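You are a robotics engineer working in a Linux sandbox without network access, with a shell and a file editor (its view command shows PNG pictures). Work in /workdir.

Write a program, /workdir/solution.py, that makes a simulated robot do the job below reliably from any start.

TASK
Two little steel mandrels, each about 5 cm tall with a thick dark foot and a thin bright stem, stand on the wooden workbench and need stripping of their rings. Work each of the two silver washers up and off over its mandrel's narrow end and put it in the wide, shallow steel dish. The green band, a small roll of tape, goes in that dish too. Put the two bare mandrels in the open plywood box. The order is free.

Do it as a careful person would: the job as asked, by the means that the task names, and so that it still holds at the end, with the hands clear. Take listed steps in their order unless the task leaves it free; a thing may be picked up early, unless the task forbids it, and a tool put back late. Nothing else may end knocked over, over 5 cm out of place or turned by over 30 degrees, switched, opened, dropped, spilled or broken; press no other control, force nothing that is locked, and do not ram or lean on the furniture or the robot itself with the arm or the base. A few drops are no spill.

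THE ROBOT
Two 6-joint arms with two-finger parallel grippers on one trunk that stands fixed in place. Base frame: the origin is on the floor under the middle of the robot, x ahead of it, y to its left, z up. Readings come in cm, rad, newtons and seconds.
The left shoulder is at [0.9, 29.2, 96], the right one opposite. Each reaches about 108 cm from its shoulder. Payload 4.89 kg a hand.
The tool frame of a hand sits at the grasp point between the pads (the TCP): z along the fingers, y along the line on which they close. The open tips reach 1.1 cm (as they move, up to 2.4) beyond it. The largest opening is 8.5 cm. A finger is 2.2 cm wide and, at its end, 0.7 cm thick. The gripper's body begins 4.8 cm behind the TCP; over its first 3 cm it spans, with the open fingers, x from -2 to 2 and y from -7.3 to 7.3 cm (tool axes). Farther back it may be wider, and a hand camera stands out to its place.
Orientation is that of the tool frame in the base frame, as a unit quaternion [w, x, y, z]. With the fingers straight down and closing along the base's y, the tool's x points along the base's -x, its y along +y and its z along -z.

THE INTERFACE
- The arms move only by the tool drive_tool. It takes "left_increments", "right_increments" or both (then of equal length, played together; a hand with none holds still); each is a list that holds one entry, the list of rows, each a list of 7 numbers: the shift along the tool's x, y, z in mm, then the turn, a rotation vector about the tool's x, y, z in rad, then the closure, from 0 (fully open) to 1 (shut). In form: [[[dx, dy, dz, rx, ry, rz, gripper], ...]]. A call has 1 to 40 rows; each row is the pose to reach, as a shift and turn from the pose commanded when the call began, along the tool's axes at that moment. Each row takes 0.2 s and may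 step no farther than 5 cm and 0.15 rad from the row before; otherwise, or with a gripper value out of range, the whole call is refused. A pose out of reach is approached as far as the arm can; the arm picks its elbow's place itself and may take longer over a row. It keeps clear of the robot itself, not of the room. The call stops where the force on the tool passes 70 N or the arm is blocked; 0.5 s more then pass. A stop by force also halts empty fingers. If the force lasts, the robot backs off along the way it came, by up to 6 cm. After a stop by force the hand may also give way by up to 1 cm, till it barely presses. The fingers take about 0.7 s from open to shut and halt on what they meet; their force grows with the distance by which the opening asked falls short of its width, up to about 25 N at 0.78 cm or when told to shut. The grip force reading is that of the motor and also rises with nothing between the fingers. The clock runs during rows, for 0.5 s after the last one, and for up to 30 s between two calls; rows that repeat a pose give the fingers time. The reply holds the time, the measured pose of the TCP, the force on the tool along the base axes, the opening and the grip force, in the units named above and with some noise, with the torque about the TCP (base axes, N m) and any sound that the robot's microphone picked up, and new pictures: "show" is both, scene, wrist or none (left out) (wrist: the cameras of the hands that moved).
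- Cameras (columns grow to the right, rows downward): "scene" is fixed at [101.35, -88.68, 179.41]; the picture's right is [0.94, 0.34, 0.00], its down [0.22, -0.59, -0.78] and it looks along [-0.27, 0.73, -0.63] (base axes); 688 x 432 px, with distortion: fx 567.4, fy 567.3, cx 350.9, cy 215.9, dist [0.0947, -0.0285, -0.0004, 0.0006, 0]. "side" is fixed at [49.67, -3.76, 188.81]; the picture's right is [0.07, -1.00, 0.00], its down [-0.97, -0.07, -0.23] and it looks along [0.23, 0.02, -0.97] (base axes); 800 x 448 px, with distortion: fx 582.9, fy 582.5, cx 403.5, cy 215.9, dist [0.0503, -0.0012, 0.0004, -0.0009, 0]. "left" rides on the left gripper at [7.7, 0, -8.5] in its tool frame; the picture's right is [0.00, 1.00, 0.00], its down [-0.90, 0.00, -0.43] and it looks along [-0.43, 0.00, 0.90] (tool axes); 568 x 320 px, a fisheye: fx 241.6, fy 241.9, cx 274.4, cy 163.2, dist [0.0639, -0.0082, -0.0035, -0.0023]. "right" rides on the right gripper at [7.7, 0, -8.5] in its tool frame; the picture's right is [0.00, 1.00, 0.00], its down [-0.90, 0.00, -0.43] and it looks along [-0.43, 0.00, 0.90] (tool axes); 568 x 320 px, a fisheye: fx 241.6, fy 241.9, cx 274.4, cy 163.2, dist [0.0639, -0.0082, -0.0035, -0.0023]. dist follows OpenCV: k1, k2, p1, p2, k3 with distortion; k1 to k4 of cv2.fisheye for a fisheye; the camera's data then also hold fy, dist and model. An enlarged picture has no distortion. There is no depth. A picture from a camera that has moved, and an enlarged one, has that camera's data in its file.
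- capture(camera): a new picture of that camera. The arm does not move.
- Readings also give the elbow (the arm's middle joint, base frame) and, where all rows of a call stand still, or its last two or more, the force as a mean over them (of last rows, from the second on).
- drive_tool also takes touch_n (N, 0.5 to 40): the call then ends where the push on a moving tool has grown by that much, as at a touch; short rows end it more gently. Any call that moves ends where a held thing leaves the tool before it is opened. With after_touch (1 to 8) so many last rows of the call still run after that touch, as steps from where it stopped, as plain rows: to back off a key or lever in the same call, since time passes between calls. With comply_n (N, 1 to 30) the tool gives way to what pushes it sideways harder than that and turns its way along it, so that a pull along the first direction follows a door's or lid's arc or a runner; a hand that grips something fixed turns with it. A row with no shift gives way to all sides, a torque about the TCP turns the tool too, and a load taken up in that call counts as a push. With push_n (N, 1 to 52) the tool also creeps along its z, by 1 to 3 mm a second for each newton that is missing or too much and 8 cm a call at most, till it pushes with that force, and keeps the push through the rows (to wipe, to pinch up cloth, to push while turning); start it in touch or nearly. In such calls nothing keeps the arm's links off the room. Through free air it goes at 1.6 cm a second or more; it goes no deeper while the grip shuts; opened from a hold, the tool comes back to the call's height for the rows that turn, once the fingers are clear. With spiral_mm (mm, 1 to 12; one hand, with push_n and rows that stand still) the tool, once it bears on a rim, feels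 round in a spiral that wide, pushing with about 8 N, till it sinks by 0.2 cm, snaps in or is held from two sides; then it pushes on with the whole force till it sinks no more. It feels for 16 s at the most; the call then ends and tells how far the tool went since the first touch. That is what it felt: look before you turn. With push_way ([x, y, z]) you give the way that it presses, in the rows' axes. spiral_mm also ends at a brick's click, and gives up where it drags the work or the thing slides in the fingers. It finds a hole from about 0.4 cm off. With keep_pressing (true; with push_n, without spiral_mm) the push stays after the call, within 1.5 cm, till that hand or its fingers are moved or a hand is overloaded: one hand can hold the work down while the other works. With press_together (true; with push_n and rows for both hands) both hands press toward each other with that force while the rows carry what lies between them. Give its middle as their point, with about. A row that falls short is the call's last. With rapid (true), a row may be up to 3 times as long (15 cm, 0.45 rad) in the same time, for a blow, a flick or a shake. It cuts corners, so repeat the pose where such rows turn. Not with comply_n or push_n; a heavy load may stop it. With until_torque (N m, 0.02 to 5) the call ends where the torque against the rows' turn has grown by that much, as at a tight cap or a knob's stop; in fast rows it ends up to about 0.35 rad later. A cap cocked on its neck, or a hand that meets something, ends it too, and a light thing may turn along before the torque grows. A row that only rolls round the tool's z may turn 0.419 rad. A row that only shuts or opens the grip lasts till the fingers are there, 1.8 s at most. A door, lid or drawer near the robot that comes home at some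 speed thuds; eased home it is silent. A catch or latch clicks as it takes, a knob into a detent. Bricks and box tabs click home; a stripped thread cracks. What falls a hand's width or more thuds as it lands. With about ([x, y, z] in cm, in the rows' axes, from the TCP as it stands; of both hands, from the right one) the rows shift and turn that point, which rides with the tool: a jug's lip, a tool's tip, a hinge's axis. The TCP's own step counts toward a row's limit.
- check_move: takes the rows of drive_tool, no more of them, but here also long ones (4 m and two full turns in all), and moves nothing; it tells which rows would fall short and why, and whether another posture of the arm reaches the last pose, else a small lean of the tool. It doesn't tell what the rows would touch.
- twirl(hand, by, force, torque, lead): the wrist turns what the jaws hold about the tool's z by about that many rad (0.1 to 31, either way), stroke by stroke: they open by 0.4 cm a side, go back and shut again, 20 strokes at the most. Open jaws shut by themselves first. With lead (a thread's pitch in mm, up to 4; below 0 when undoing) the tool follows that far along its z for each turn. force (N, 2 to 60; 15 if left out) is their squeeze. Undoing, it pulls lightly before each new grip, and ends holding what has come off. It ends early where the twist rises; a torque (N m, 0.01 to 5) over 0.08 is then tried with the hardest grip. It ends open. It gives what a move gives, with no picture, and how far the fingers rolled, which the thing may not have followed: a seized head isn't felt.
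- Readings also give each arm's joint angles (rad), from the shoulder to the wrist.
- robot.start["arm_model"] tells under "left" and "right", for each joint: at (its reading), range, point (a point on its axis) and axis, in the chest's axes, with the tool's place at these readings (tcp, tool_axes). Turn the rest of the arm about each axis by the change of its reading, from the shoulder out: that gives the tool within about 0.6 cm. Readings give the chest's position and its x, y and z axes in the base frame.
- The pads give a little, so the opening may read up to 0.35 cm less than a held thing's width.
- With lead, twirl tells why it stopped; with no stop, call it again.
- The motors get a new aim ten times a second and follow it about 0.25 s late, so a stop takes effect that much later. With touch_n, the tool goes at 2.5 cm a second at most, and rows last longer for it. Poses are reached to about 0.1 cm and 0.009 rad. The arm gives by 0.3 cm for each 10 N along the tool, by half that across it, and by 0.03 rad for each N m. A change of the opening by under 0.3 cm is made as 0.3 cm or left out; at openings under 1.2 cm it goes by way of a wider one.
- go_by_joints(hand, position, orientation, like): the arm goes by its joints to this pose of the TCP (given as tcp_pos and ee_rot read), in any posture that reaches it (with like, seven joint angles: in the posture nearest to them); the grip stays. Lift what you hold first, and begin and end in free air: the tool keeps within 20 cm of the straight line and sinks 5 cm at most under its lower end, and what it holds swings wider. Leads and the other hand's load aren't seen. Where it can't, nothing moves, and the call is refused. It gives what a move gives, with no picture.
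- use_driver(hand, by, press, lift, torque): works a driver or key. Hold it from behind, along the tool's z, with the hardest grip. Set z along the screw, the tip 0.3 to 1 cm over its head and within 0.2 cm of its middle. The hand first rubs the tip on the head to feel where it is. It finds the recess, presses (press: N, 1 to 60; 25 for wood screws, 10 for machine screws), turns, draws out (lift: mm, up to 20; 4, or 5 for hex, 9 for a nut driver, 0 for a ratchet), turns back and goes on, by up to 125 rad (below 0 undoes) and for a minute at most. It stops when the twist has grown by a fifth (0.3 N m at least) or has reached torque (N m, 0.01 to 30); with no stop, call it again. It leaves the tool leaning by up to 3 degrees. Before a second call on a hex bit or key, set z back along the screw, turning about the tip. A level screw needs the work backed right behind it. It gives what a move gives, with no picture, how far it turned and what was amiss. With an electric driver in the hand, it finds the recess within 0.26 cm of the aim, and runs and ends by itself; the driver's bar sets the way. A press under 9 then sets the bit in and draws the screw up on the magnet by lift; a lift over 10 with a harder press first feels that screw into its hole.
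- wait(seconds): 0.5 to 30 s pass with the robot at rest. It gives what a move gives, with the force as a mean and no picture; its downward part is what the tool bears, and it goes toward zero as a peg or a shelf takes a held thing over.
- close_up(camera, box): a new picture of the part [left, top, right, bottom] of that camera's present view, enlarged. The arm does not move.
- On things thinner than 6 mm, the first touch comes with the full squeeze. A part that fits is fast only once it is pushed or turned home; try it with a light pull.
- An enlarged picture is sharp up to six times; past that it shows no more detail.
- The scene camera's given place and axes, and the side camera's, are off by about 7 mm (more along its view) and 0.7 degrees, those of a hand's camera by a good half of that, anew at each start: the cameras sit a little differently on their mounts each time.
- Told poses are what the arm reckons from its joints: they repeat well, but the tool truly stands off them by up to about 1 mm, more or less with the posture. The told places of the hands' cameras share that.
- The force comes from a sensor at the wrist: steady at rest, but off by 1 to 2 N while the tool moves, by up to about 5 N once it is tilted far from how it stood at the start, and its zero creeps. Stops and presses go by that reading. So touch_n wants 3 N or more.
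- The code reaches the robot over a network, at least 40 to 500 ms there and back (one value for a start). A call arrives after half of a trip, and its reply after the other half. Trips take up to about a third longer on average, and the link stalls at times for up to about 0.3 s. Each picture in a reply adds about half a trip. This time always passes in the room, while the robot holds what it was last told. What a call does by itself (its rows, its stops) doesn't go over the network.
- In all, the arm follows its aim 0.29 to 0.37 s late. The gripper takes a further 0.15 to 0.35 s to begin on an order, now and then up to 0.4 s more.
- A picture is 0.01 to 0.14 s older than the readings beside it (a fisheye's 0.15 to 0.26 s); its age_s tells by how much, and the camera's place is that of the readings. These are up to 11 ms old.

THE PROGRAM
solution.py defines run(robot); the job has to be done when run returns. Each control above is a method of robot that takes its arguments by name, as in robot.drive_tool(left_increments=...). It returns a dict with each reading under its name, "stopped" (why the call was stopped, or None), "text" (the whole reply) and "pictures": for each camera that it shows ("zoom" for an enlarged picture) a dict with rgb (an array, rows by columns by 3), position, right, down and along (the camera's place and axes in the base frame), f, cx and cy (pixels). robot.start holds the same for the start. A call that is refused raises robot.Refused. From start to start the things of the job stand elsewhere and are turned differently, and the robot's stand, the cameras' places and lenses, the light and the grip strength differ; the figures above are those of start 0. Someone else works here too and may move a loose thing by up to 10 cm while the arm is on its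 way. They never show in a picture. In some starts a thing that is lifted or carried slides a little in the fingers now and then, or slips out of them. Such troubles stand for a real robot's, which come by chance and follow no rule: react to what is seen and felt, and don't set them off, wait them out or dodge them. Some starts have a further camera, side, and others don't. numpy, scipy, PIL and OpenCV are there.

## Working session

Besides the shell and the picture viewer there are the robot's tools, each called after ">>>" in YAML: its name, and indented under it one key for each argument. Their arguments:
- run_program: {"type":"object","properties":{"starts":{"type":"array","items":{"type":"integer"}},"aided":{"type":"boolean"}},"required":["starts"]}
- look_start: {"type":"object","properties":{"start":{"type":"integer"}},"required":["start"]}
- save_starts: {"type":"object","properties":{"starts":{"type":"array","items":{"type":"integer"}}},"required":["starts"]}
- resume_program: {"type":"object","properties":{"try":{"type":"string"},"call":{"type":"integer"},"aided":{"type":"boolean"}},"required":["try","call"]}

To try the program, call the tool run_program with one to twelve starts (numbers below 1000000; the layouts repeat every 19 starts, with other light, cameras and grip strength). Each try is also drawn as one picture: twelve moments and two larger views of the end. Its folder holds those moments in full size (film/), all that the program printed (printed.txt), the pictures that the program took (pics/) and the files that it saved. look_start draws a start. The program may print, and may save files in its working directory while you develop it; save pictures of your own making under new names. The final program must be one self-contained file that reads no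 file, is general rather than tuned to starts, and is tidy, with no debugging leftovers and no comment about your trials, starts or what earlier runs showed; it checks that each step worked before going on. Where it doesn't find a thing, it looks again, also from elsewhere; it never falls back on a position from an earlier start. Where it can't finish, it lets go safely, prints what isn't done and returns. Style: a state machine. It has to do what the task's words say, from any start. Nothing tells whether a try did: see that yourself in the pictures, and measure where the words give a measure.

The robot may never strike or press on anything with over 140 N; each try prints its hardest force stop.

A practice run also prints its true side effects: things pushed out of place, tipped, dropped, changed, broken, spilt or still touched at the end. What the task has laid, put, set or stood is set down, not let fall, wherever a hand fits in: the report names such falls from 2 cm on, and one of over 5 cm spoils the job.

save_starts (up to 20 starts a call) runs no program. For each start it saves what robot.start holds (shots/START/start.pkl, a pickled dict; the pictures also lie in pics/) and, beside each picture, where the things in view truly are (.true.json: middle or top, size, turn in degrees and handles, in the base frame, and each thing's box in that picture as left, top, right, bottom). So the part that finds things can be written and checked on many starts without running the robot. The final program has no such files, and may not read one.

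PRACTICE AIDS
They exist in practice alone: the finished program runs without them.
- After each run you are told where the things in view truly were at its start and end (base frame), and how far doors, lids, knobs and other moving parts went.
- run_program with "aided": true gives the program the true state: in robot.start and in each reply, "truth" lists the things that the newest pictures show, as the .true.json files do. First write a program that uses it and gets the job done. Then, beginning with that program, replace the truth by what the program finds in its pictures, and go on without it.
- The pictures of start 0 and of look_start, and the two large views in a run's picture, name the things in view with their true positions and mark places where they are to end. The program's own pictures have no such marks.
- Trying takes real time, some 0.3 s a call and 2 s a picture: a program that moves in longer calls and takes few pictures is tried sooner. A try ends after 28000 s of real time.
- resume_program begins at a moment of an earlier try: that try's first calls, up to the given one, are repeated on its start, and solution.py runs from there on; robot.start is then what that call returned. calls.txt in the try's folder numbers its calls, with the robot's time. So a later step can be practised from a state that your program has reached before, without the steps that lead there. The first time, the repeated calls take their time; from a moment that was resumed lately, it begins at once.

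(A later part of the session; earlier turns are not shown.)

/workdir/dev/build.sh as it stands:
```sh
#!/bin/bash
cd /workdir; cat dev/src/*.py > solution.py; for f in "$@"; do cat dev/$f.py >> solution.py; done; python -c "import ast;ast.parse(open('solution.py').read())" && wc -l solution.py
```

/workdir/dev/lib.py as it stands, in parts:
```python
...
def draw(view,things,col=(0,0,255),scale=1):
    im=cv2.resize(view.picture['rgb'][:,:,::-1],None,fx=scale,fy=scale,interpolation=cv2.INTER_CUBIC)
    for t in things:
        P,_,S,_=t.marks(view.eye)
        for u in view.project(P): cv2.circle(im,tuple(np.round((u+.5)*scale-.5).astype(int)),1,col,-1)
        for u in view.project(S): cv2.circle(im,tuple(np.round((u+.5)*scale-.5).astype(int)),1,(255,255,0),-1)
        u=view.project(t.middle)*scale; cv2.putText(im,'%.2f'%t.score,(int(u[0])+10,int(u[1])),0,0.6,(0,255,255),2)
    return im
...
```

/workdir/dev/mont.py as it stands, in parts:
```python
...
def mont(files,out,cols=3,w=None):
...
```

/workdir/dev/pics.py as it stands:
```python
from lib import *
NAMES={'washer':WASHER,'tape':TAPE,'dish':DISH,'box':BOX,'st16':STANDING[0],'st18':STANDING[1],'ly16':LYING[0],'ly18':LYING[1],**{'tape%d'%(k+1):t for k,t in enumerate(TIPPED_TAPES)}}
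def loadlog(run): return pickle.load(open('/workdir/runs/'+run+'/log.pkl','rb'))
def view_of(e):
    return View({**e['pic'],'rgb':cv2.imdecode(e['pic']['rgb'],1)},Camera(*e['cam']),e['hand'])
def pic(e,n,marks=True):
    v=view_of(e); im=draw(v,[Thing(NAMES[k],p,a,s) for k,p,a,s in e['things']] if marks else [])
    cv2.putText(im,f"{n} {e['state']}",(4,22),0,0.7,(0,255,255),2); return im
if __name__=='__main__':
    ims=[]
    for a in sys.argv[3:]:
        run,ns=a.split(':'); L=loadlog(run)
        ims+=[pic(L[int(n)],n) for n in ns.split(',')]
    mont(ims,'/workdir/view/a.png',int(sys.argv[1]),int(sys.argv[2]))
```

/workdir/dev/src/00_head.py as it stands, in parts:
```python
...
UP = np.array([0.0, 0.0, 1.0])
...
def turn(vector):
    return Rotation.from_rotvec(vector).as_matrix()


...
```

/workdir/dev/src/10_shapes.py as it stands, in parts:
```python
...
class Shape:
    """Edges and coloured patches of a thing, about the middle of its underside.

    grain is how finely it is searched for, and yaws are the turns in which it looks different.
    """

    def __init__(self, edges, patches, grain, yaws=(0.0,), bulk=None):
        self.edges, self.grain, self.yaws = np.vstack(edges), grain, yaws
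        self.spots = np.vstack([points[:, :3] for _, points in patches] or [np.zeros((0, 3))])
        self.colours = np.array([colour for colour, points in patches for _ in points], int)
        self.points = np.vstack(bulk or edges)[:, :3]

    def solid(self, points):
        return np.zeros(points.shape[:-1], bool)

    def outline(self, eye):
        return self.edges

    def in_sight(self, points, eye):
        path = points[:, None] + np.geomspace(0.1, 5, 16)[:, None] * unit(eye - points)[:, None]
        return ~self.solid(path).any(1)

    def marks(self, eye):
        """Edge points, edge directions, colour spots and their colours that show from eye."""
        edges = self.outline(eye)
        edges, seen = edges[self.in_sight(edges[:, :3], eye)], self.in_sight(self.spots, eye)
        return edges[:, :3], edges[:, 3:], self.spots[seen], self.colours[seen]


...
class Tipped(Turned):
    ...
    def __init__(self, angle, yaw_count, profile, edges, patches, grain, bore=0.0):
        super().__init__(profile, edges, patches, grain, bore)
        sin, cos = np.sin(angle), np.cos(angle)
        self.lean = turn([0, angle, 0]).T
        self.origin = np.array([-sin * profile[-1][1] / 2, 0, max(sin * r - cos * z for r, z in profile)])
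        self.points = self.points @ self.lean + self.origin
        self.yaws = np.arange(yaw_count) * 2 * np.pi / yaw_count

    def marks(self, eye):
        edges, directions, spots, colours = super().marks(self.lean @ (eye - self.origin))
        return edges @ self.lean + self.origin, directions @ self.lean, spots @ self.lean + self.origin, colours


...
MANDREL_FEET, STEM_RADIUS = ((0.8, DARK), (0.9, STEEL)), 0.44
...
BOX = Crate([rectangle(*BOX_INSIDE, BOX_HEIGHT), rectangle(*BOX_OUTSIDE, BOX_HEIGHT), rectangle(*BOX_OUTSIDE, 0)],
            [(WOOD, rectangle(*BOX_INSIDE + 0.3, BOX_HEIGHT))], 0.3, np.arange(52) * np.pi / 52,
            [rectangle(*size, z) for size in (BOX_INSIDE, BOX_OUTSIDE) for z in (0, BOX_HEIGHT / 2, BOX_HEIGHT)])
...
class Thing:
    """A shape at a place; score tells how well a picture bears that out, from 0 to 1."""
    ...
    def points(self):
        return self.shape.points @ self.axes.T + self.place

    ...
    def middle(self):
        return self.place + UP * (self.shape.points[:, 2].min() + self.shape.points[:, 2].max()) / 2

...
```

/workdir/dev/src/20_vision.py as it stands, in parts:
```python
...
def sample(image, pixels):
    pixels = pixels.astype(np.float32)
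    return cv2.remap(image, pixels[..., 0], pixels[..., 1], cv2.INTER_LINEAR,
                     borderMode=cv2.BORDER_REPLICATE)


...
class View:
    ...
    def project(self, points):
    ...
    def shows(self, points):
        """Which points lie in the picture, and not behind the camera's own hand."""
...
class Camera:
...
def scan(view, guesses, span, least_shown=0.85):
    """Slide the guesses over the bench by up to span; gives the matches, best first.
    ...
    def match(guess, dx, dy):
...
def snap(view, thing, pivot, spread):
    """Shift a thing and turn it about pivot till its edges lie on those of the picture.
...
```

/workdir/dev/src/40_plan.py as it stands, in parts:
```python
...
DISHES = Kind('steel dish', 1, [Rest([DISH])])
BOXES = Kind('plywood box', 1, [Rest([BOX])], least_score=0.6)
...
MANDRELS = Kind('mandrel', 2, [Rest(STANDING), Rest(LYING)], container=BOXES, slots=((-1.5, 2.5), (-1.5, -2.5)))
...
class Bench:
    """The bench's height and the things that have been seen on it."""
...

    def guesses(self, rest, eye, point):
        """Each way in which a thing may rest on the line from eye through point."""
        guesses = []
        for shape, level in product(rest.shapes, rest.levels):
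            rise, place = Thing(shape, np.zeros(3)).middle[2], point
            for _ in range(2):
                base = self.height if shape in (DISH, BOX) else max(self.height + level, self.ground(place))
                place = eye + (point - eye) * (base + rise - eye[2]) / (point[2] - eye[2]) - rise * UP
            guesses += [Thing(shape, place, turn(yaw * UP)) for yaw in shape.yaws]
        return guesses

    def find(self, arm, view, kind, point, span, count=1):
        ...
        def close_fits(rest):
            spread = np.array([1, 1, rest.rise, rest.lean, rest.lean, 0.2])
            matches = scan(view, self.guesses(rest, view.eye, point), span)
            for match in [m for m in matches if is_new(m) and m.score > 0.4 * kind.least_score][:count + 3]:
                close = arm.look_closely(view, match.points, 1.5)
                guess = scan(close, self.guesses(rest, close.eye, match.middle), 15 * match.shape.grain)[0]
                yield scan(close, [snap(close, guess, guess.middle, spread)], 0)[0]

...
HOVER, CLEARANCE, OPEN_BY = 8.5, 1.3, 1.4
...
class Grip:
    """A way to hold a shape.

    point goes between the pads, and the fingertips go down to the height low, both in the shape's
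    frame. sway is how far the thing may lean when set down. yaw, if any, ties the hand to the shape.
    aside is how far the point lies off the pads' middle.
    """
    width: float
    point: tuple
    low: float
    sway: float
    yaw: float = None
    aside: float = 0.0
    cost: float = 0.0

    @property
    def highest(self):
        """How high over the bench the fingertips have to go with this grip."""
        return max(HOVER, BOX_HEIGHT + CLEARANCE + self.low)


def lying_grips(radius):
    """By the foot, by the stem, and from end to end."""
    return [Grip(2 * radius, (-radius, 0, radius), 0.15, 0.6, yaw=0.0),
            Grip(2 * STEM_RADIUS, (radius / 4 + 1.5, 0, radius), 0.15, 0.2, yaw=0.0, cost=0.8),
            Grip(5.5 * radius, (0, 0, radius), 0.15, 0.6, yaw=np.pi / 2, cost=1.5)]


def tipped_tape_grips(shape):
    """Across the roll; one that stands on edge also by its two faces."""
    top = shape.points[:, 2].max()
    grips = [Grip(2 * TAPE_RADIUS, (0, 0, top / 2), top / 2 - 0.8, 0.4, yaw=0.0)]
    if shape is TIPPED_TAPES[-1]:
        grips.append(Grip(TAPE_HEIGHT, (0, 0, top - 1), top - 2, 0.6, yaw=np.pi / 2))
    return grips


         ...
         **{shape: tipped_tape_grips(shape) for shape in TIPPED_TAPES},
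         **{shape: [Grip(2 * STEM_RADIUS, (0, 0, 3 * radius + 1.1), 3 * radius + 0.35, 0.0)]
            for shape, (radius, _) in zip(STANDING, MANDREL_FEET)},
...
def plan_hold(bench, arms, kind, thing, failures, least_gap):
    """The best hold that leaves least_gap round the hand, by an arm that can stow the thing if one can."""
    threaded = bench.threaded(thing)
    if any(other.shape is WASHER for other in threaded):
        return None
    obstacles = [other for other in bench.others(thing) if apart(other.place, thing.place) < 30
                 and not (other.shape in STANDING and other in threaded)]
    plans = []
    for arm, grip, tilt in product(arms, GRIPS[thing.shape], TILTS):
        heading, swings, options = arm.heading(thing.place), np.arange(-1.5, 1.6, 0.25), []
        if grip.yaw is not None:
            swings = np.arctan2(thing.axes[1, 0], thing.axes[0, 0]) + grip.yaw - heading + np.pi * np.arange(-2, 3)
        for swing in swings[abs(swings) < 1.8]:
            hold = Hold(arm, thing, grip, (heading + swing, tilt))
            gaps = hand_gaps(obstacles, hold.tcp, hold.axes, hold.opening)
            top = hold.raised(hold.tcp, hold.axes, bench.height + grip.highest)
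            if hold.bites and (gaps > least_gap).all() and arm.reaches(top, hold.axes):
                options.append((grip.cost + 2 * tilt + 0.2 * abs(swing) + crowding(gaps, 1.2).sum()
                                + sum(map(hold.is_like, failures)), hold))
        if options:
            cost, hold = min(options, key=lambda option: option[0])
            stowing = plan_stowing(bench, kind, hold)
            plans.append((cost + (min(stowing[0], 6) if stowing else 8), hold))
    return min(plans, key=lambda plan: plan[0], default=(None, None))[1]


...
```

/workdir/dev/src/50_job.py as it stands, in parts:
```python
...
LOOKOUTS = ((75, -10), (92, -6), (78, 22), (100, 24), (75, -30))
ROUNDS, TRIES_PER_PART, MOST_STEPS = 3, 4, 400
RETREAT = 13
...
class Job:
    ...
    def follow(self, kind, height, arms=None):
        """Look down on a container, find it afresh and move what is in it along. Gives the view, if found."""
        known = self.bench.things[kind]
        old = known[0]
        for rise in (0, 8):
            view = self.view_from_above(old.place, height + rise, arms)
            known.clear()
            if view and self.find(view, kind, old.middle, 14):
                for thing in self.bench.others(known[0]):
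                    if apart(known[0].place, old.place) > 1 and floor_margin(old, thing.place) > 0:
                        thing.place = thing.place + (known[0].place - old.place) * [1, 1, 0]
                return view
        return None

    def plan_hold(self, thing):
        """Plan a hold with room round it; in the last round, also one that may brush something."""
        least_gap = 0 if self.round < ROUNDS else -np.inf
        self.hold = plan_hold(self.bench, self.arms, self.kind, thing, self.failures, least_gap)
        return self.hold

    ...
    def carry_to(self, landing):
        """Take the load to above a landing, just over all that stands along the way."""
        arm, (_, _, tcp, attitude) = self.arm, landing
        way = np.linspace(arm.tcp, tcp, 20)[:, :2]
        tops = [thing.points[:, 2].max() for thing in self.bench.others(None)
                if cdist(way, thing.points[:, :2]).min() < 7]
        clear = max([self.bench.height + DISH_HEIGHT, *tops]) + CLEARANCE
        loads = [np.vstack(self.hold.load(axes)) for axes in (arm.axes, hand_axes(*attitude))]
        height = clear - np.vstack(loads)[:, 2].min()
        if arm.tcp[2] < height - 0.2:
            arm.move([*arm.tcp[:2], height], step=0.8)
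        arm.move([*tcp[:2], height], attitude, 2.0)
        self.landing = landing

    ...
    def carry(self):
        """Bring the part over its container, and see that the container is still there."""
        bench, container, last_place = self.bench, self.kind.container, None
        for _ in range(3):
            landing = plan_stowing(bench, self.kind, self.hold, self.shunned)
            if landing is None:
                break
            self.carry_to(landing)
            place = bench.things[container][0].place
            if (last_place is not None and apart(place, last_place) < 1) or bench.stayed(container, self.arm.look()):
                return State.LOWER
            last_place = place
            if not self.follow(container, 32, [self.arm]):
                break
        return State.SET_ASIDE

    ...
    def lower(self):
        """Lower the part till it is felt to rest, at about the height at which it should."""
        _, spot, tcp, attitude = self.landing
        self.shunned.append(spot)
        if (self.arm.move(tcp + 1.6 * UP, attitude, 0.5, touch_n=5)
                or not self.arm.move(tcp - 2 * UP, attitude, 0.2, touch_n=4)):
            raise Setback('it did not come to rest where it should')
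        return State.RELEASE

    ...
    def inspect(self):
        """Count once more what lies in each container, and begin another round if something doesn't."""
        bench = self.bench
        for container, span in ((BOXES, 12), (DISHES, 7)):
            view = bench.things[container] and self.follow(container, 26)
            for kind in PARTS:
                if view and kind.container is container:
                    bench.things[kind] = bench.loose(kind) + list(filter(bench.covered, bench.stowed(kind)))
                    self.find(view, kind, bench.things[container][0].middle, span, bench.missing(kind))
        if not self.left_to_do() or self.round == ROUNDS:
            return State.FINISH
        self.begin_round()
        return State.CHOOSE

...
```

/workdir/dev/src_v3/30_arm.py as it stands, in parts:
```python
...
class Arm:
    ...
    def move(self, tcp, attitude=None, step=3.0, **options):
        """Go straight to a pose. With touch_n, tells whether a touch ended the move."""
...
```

View /workdir/view/a.png

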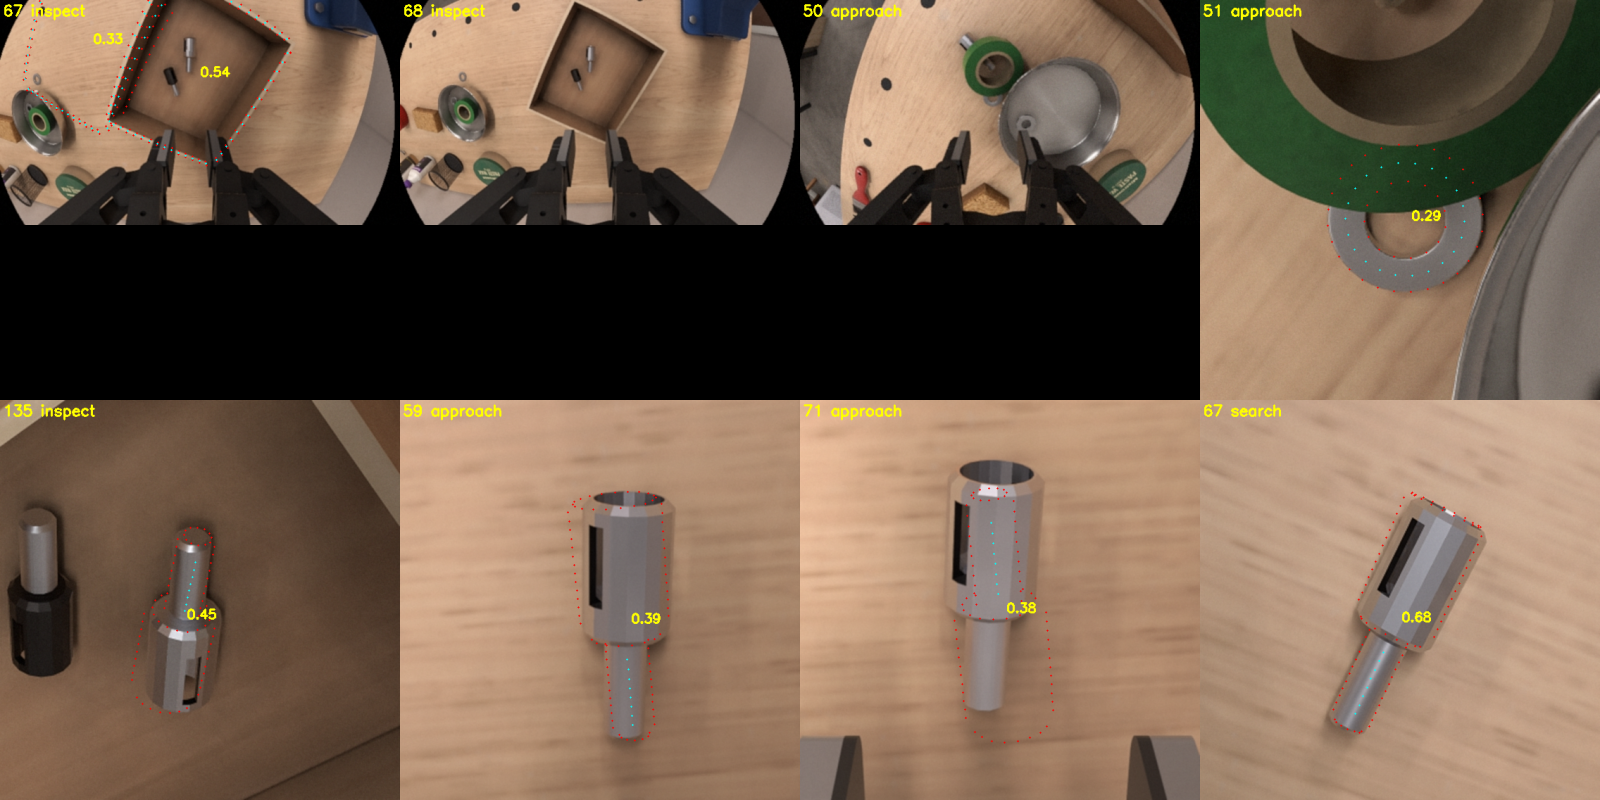

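```bash
cd /workdir; grep -A12 -m1 "find plywood box pic 67" runs/012_start6/dbg.txt | cut -c1-150; grep "'box'.*TRUE" runs/012_start6/dbg.txt | cut -c1-100 | head -20; cd dev; python - <<'E'
from pics import *
L=loadlog('012_start6')
for n in (67,68):
    v=view_of(L[n]); t=Thing(BOX,np.array([78.07,25.39,88.21]),turn(2.62*UP))
    P,_,S,_=t.marks(v.eye)
    nb=Shape([BOX.edges],[],0.3); nb.solid=BOX.solid
    print(n,v.shows(P).mean(),v.shows(S).mean(),scan(v,[t],0.3)[0].score,scan(v,[replace(t,shape=nb)],0.3)[0].score, v.camera.wood, np.median(sample(v.tones,v.project(S)[None])[0],axis=0))
E
```

```text
   find plywood box pic 67 [78.   25.23 91.36] 14 1 -> 0 cpu 2.9
    drive left 5  [ 78.8   25.14 113.76] [-0.06  0.  ] w 2.28/2.32 [-0.2, -0.1, 0.4]  t 337.3
      pic 69 guess 0.89 ('box', [78.08, 25.43, 88.21], 2.62, 0.89) TRUE pl [-0.22  0.03  0.26] tilt 0
   find plywood box pic 68 [78.   25.23 91.36] 14 1 -> 1 cpu 2.2
      pic 70 guess 0.16 ('st16', [73.34, 25.19, 88.71], -0.21, 0.17) FALSE
      pic 71 guess 0.69 ('ly16', [79.19, 22.38, 88.71], 0.25, 0.65) TRUE 16 [-0.21  0.08  0.21] tilt 90
      pic 72 guess 0.52 ('ly18', [75.28, 25.0, 88.71], 0.0, 0.52) TRUE 18 [-0.22  0.    0.2 ] tilt 90
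      pic 73 guess 0.32 ('ly18', [77.98, 24.61, 88.71], 2.85, 0.3) FALSE
      pic 74 guess 0.28 ('ly18', [73.0, 25.06, 88.71], -0.02, 0.22) FALSE
      pic 75 guess 0.27 ('ly18', [81.81, 23.15, 88.71], -2.89, 0.25) FALSE
   find mandrel pic 68 [78.08 25.43 91.36] 12 2 -> 2 cpu 2.7
    drive left 13  [ 51.95  39.82 118.25] [0. 0.] w 2.28/2.32 [0.6, -0.1, 0.6]  t 346.4
    drive right 18  [ 82.88  -6.8  107.18] [0.28 0.17] w 7.52/7.52 [-0.9, -1.3, 0.5]  t 350.7
      pic 39 guess 0.94 ('box', [78.0, 25.23, 88.21], 2.61, 0.92) TRUE pl [-0.3  -0.17  0.26] tilt 0
      pic 67 guess 0.56 ('box', [78.07, 25.39, 88.21], 2.62, 0.54) TRUE pl [-0.23 -0.01  0.26] tilt 
      pic 67 guess 0.55 ('box', [78.07, 25.39, 88.21], 2.62, 0.54) TRUE pl [-0.23 -0.01  0.26] tilt 
      pic 67 guess 0.56 ('box', [78.07, 25.39, 88.21], 2.62, 0.54) TRUE pl [-0.23 -0.01  0.26] tilt 
      pic 69 guess 0.89 ('box', [78.08, 25.43, 88.21], 2.62, 0.89) TRUE pl [-0.22  0.03  0.26] tilt 
      pic 80 guess 0.57 ('box', [78.08, 25.41, 88.21], 2.62, 0.54) TRUE pl [-0.22  0.01  0.26] tilt 
      pic 80 guess 0.57 ('box', [78.08, 25.42, 88.21], 2.62, 0.54) TRUE pl [-0.22  0.02  0.26] tilt 
      pic 80 guess 0.57 ('box', [78.08, 25.42, 88.21], 2.62, 0.54) TRUE pl [-0.22  0.02  0.26] tilt 
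      pic 80 guess 0.58 ('box', [78.08, 25.41, 88.21], 2.62, 0.54) TRUE pl [-0.22  0.01  0.26] tilt 
      pic 82 guess 0.90 ('box', [78.08, 25.41, 88.21], 2.62, 0.9) TRUE pl [-0.22  0.01  0.26] tilt 0
      pic 103 guess 0.58 ('box', [78.09, 25.38, 88.21], 2.62, 0.55) TRUE pl [-0.21 -0.02  0.26] tilt
      pic 103 guess 0.57 ('box', [78.09, 25.38, 88.21], 2.62, 0.55) TRUE pl [-0.21 -0.02  0.26] tilt
      pic 103 guess 0.58 ('box', [78.09, 25.38, 88.21], 2.62, 0.55) TRUE pl [-0.21 -0.02  0.26] tilt
      pic 103 guess 0.57 ('box', [78.09, 25.38, 88.21], 2.62, 0.55) TRUE pl [-0.21 -0.02  0.26] tilt
      pic 105 guess 0.89 ('box', [78.09, 25.41, 88.21], 2.62, 0.87) TRUE pl [-0.21  0.01  0.26] tilt
67 0.6071428571428571 0.6071428571428571 0.5660635 0.6597926 [5.15 0.42 0.  ] [5.05 0.33 0.  ]
68 0.8125 0.8214285714285714 0.8761668 0.8935039 [5.15 0.42 0.  ] [5.15 0.32 0.01]
```

```bash
cd /workdir; cat > dev/edit.py <<'E'
def edit(p, *pairs):
    p='/workdir/dev/src/'+p; s=open(p).read()
    for a,b in pairs:
        assert s.count(a)==1,(p,a,s.count(a)); s=s.replace(a,b)
    open(p,'w').write(s)
E
cd dev; python - <<'E'
from edit import edit
edit('10_shapes.py',
('''    grain is how finely it is searched for, and yaws are the turns in which it looks different.
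''','''    It is searched for in steps of grain, and turned in yaw_count steps through yaw_range.
'''),
('''yaws=(0.0,), bulk=None):
        self.edges, self.grain, self.yaws = np.vstack(edges), grain, yaws
''','''yaw_count=1, yaw_range=2 * np.pi, bulk=None):
        self.edges, self.grain = np.vstack(edges), grain
        self.yaw_count, self.yaw_range = yaw_count, yaw_range
'''),
('''    def solid(self, points):
        return np.zeros(points.shape[:-1], bool)
''','''    def yaws(self, fineness):
        count = self.yaw_count * fineness if self.yaw_count > 1 else 1
        return np.linspace(0, self.yaw_range, count, endpoint=False)

    def solid(self, points):
        return np.zeros(points.shape[:-1], bool)
'''),
('''        self.points = self.points @ self.lean + self.origin
        self.yaws = np.arange(yaw_count) * 2 * np.pi / yaw_count
''','''        self.points, self.yaw_count = self.points @ self.lean + self.origin, yaw_count
'''),
("0.3, np.arange(52) * np.pi / 52,","0.3, 52, np.pi,"))
edit('40_plan.py',
("def guesses(self, rest, eye, point):","def guesses(self, rest, eye, point, fineness=1):"),
("for yaw in shape.yaws]","for yaw in shape.yaws(fineness)]"),
("self.guesses(rest, close.eye, match.middle), 15","self.guesses(rest, close.eye, match.middle, 3), 15"),
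('''    aside is how far the point lies off the pads' middle.
''','''    aside is how far the point lies off the pads' middle, and droop how much lower the thing may come
    to hang if it slides or swivels.
'''),
('''    aside: float = 0.0
''','''    aside: float = 0.0
    droop: float = 0.0
'''),
("BOX_HEIGHT + CLEARANCE + self.low)","BOX_HEIGHT + CLEARANCE + self.low + self.droop)"),
('''    return [Grip(2 * radius, (-radius, 0, radius), 0.15, 0.6, yaw=0.0),
            Grip(2 * STEM_RADIUS, (radius / 4 + 1.5, 0, radius), 0.15, 0.2, yaw=0.0, cost=0.8),
            Grip(5.5 * radius, (0, 0, radius), 0.15, 0.6, yaw=np.pi / 2, cost=1.5)]
''','''    return [Grip(2 * radius, (-radius, 0, radius), 0.15, 0.6, yaw=0.0, droop=1.5),
            Grip(2 * STEM_RADIUS, (radius / 4 + 1.5, 0, radius), 0.15, 0.2, yaw=0.0, droop=3.5, cost=2.0),
            Grip(5.5 * radius, (0, 0, radius), 0.15, 0.6, yaw=np.pi / 2, cost=1.5)]
'''),
("top / 2 - 0.8, 0.4, yaw=0.0)]","top / 2 - 0.8, 0.4, yaw=0.0, droop=1.0)]"),
("3 * radius + 0.35, 0.0)]","3 * radius + 0.35, 0.0, droop=1.0)]"),
("swings[abs(swings) < 1.8]","swings[abs(swings) < 2]"))
edit('50_job.py',
("ROUNDS, TRIES_PER_PART, MOST_STEPS = 3, 4, 400","ROUNDS, WARY_ROUNDS, TRIES_PER_PART, MOST_STEPS = 4, 2, 4, 400"),
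('''in the last round, also one that may brush something."""
        least_gap = 0 if self.round < ROUNDS else -np.inf''','''in the late rounds, also one that may brush something."""
        least_gap = 0 if self.round <= WARY_ROUNDS else -np.inf'''),
("*tops]) + CLEARANCE\n","*tops]) + CLEARANCE + self.hold.grip.droop\n"),
("self.arm.move(tcp + 1.6 * UP, attitude, 0.5, touch_n=5)","self.arm.move(tcp + (1.4 + self.hold.grip.droop) * UP, attitude, 0.5, touch_n=5)"),
("for rise in (0, 8):","for rise in (0, 7):"),
("self.follow(container, 32, [self.arm])","self.follow(container, 34, [self.arm])"),
("for container, span in ((BOXES, 12), (DISHES, 7)):","for container, height, span in ((BOXES, 34, 12), (DISHES, 26, 7)):"),
("self.follow(container, 26)","self.follow(container, height)"))
E
cat > t13.py <<'E'
from pics import *
class FA:
    def look_closely(self,v,p,m): return v
ims=[]
for run,z,n,pt in [('012_start8',88.44,135,(100.3,19.1)),('012_start12',88.19,59,(74,-3.3)),('012_start12',88.19,71,(74,-3.3)),('012_start12',88.19,67,(74,-3.3)),('012_start12',88.19,56,(74,-3.3)),('012_start6',88.71,72,(75.3,25))]:
    e=loadlog(run)[n]; v=view_of(e); b=Bench(z); t0=time.process_time()
    g=scan(v,b.guesses(MANDRELS.rests[1],v.eye,np.r_[pt,z+.9],3),1.2)[0]; f=scan(v,[snap(v,g,g.middle,np.array([1,1,0,0,0,.2]))],0)[0]
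    print(run,n,g.score,f.score,f.middle,'%.1f s'%(time.process_time()-t0))
    ims.append(draw(v,[f]))
mont(ims,'/workdir/view/a.png',6,260)
E
python t13.py
```

```text
012_start8 135 0.5659617 0.585677 [100.37  19.28  89.33] 0.2 s
012_start12 59 0.6173245 0.6034437 [73.85 -3.23 89.08] 0.2 s
012_start12 71 0.68908805 0.75403416 [73.79 -3.27 89.08] 0.2 s
012_start12 67 0.6815274 0.70757973 [73.76 -3.35 89.08] 0.2 s
012_start12 56 0.71353185 0.7184969 [74.01 -3.01 89.08] 0.2 s
012_start6 72 0.62737656 0.62319064 [75.29 25.07 89.6 ] 0.2 s
```

View /workdir/view/a.png

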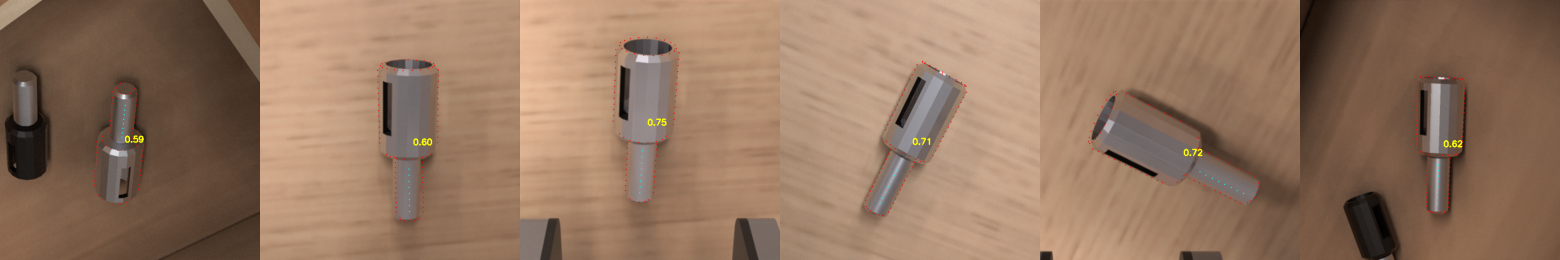

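```bash
cd /workdir; dev/build.sh debug_tail
```

```text
1287 solution.py
```

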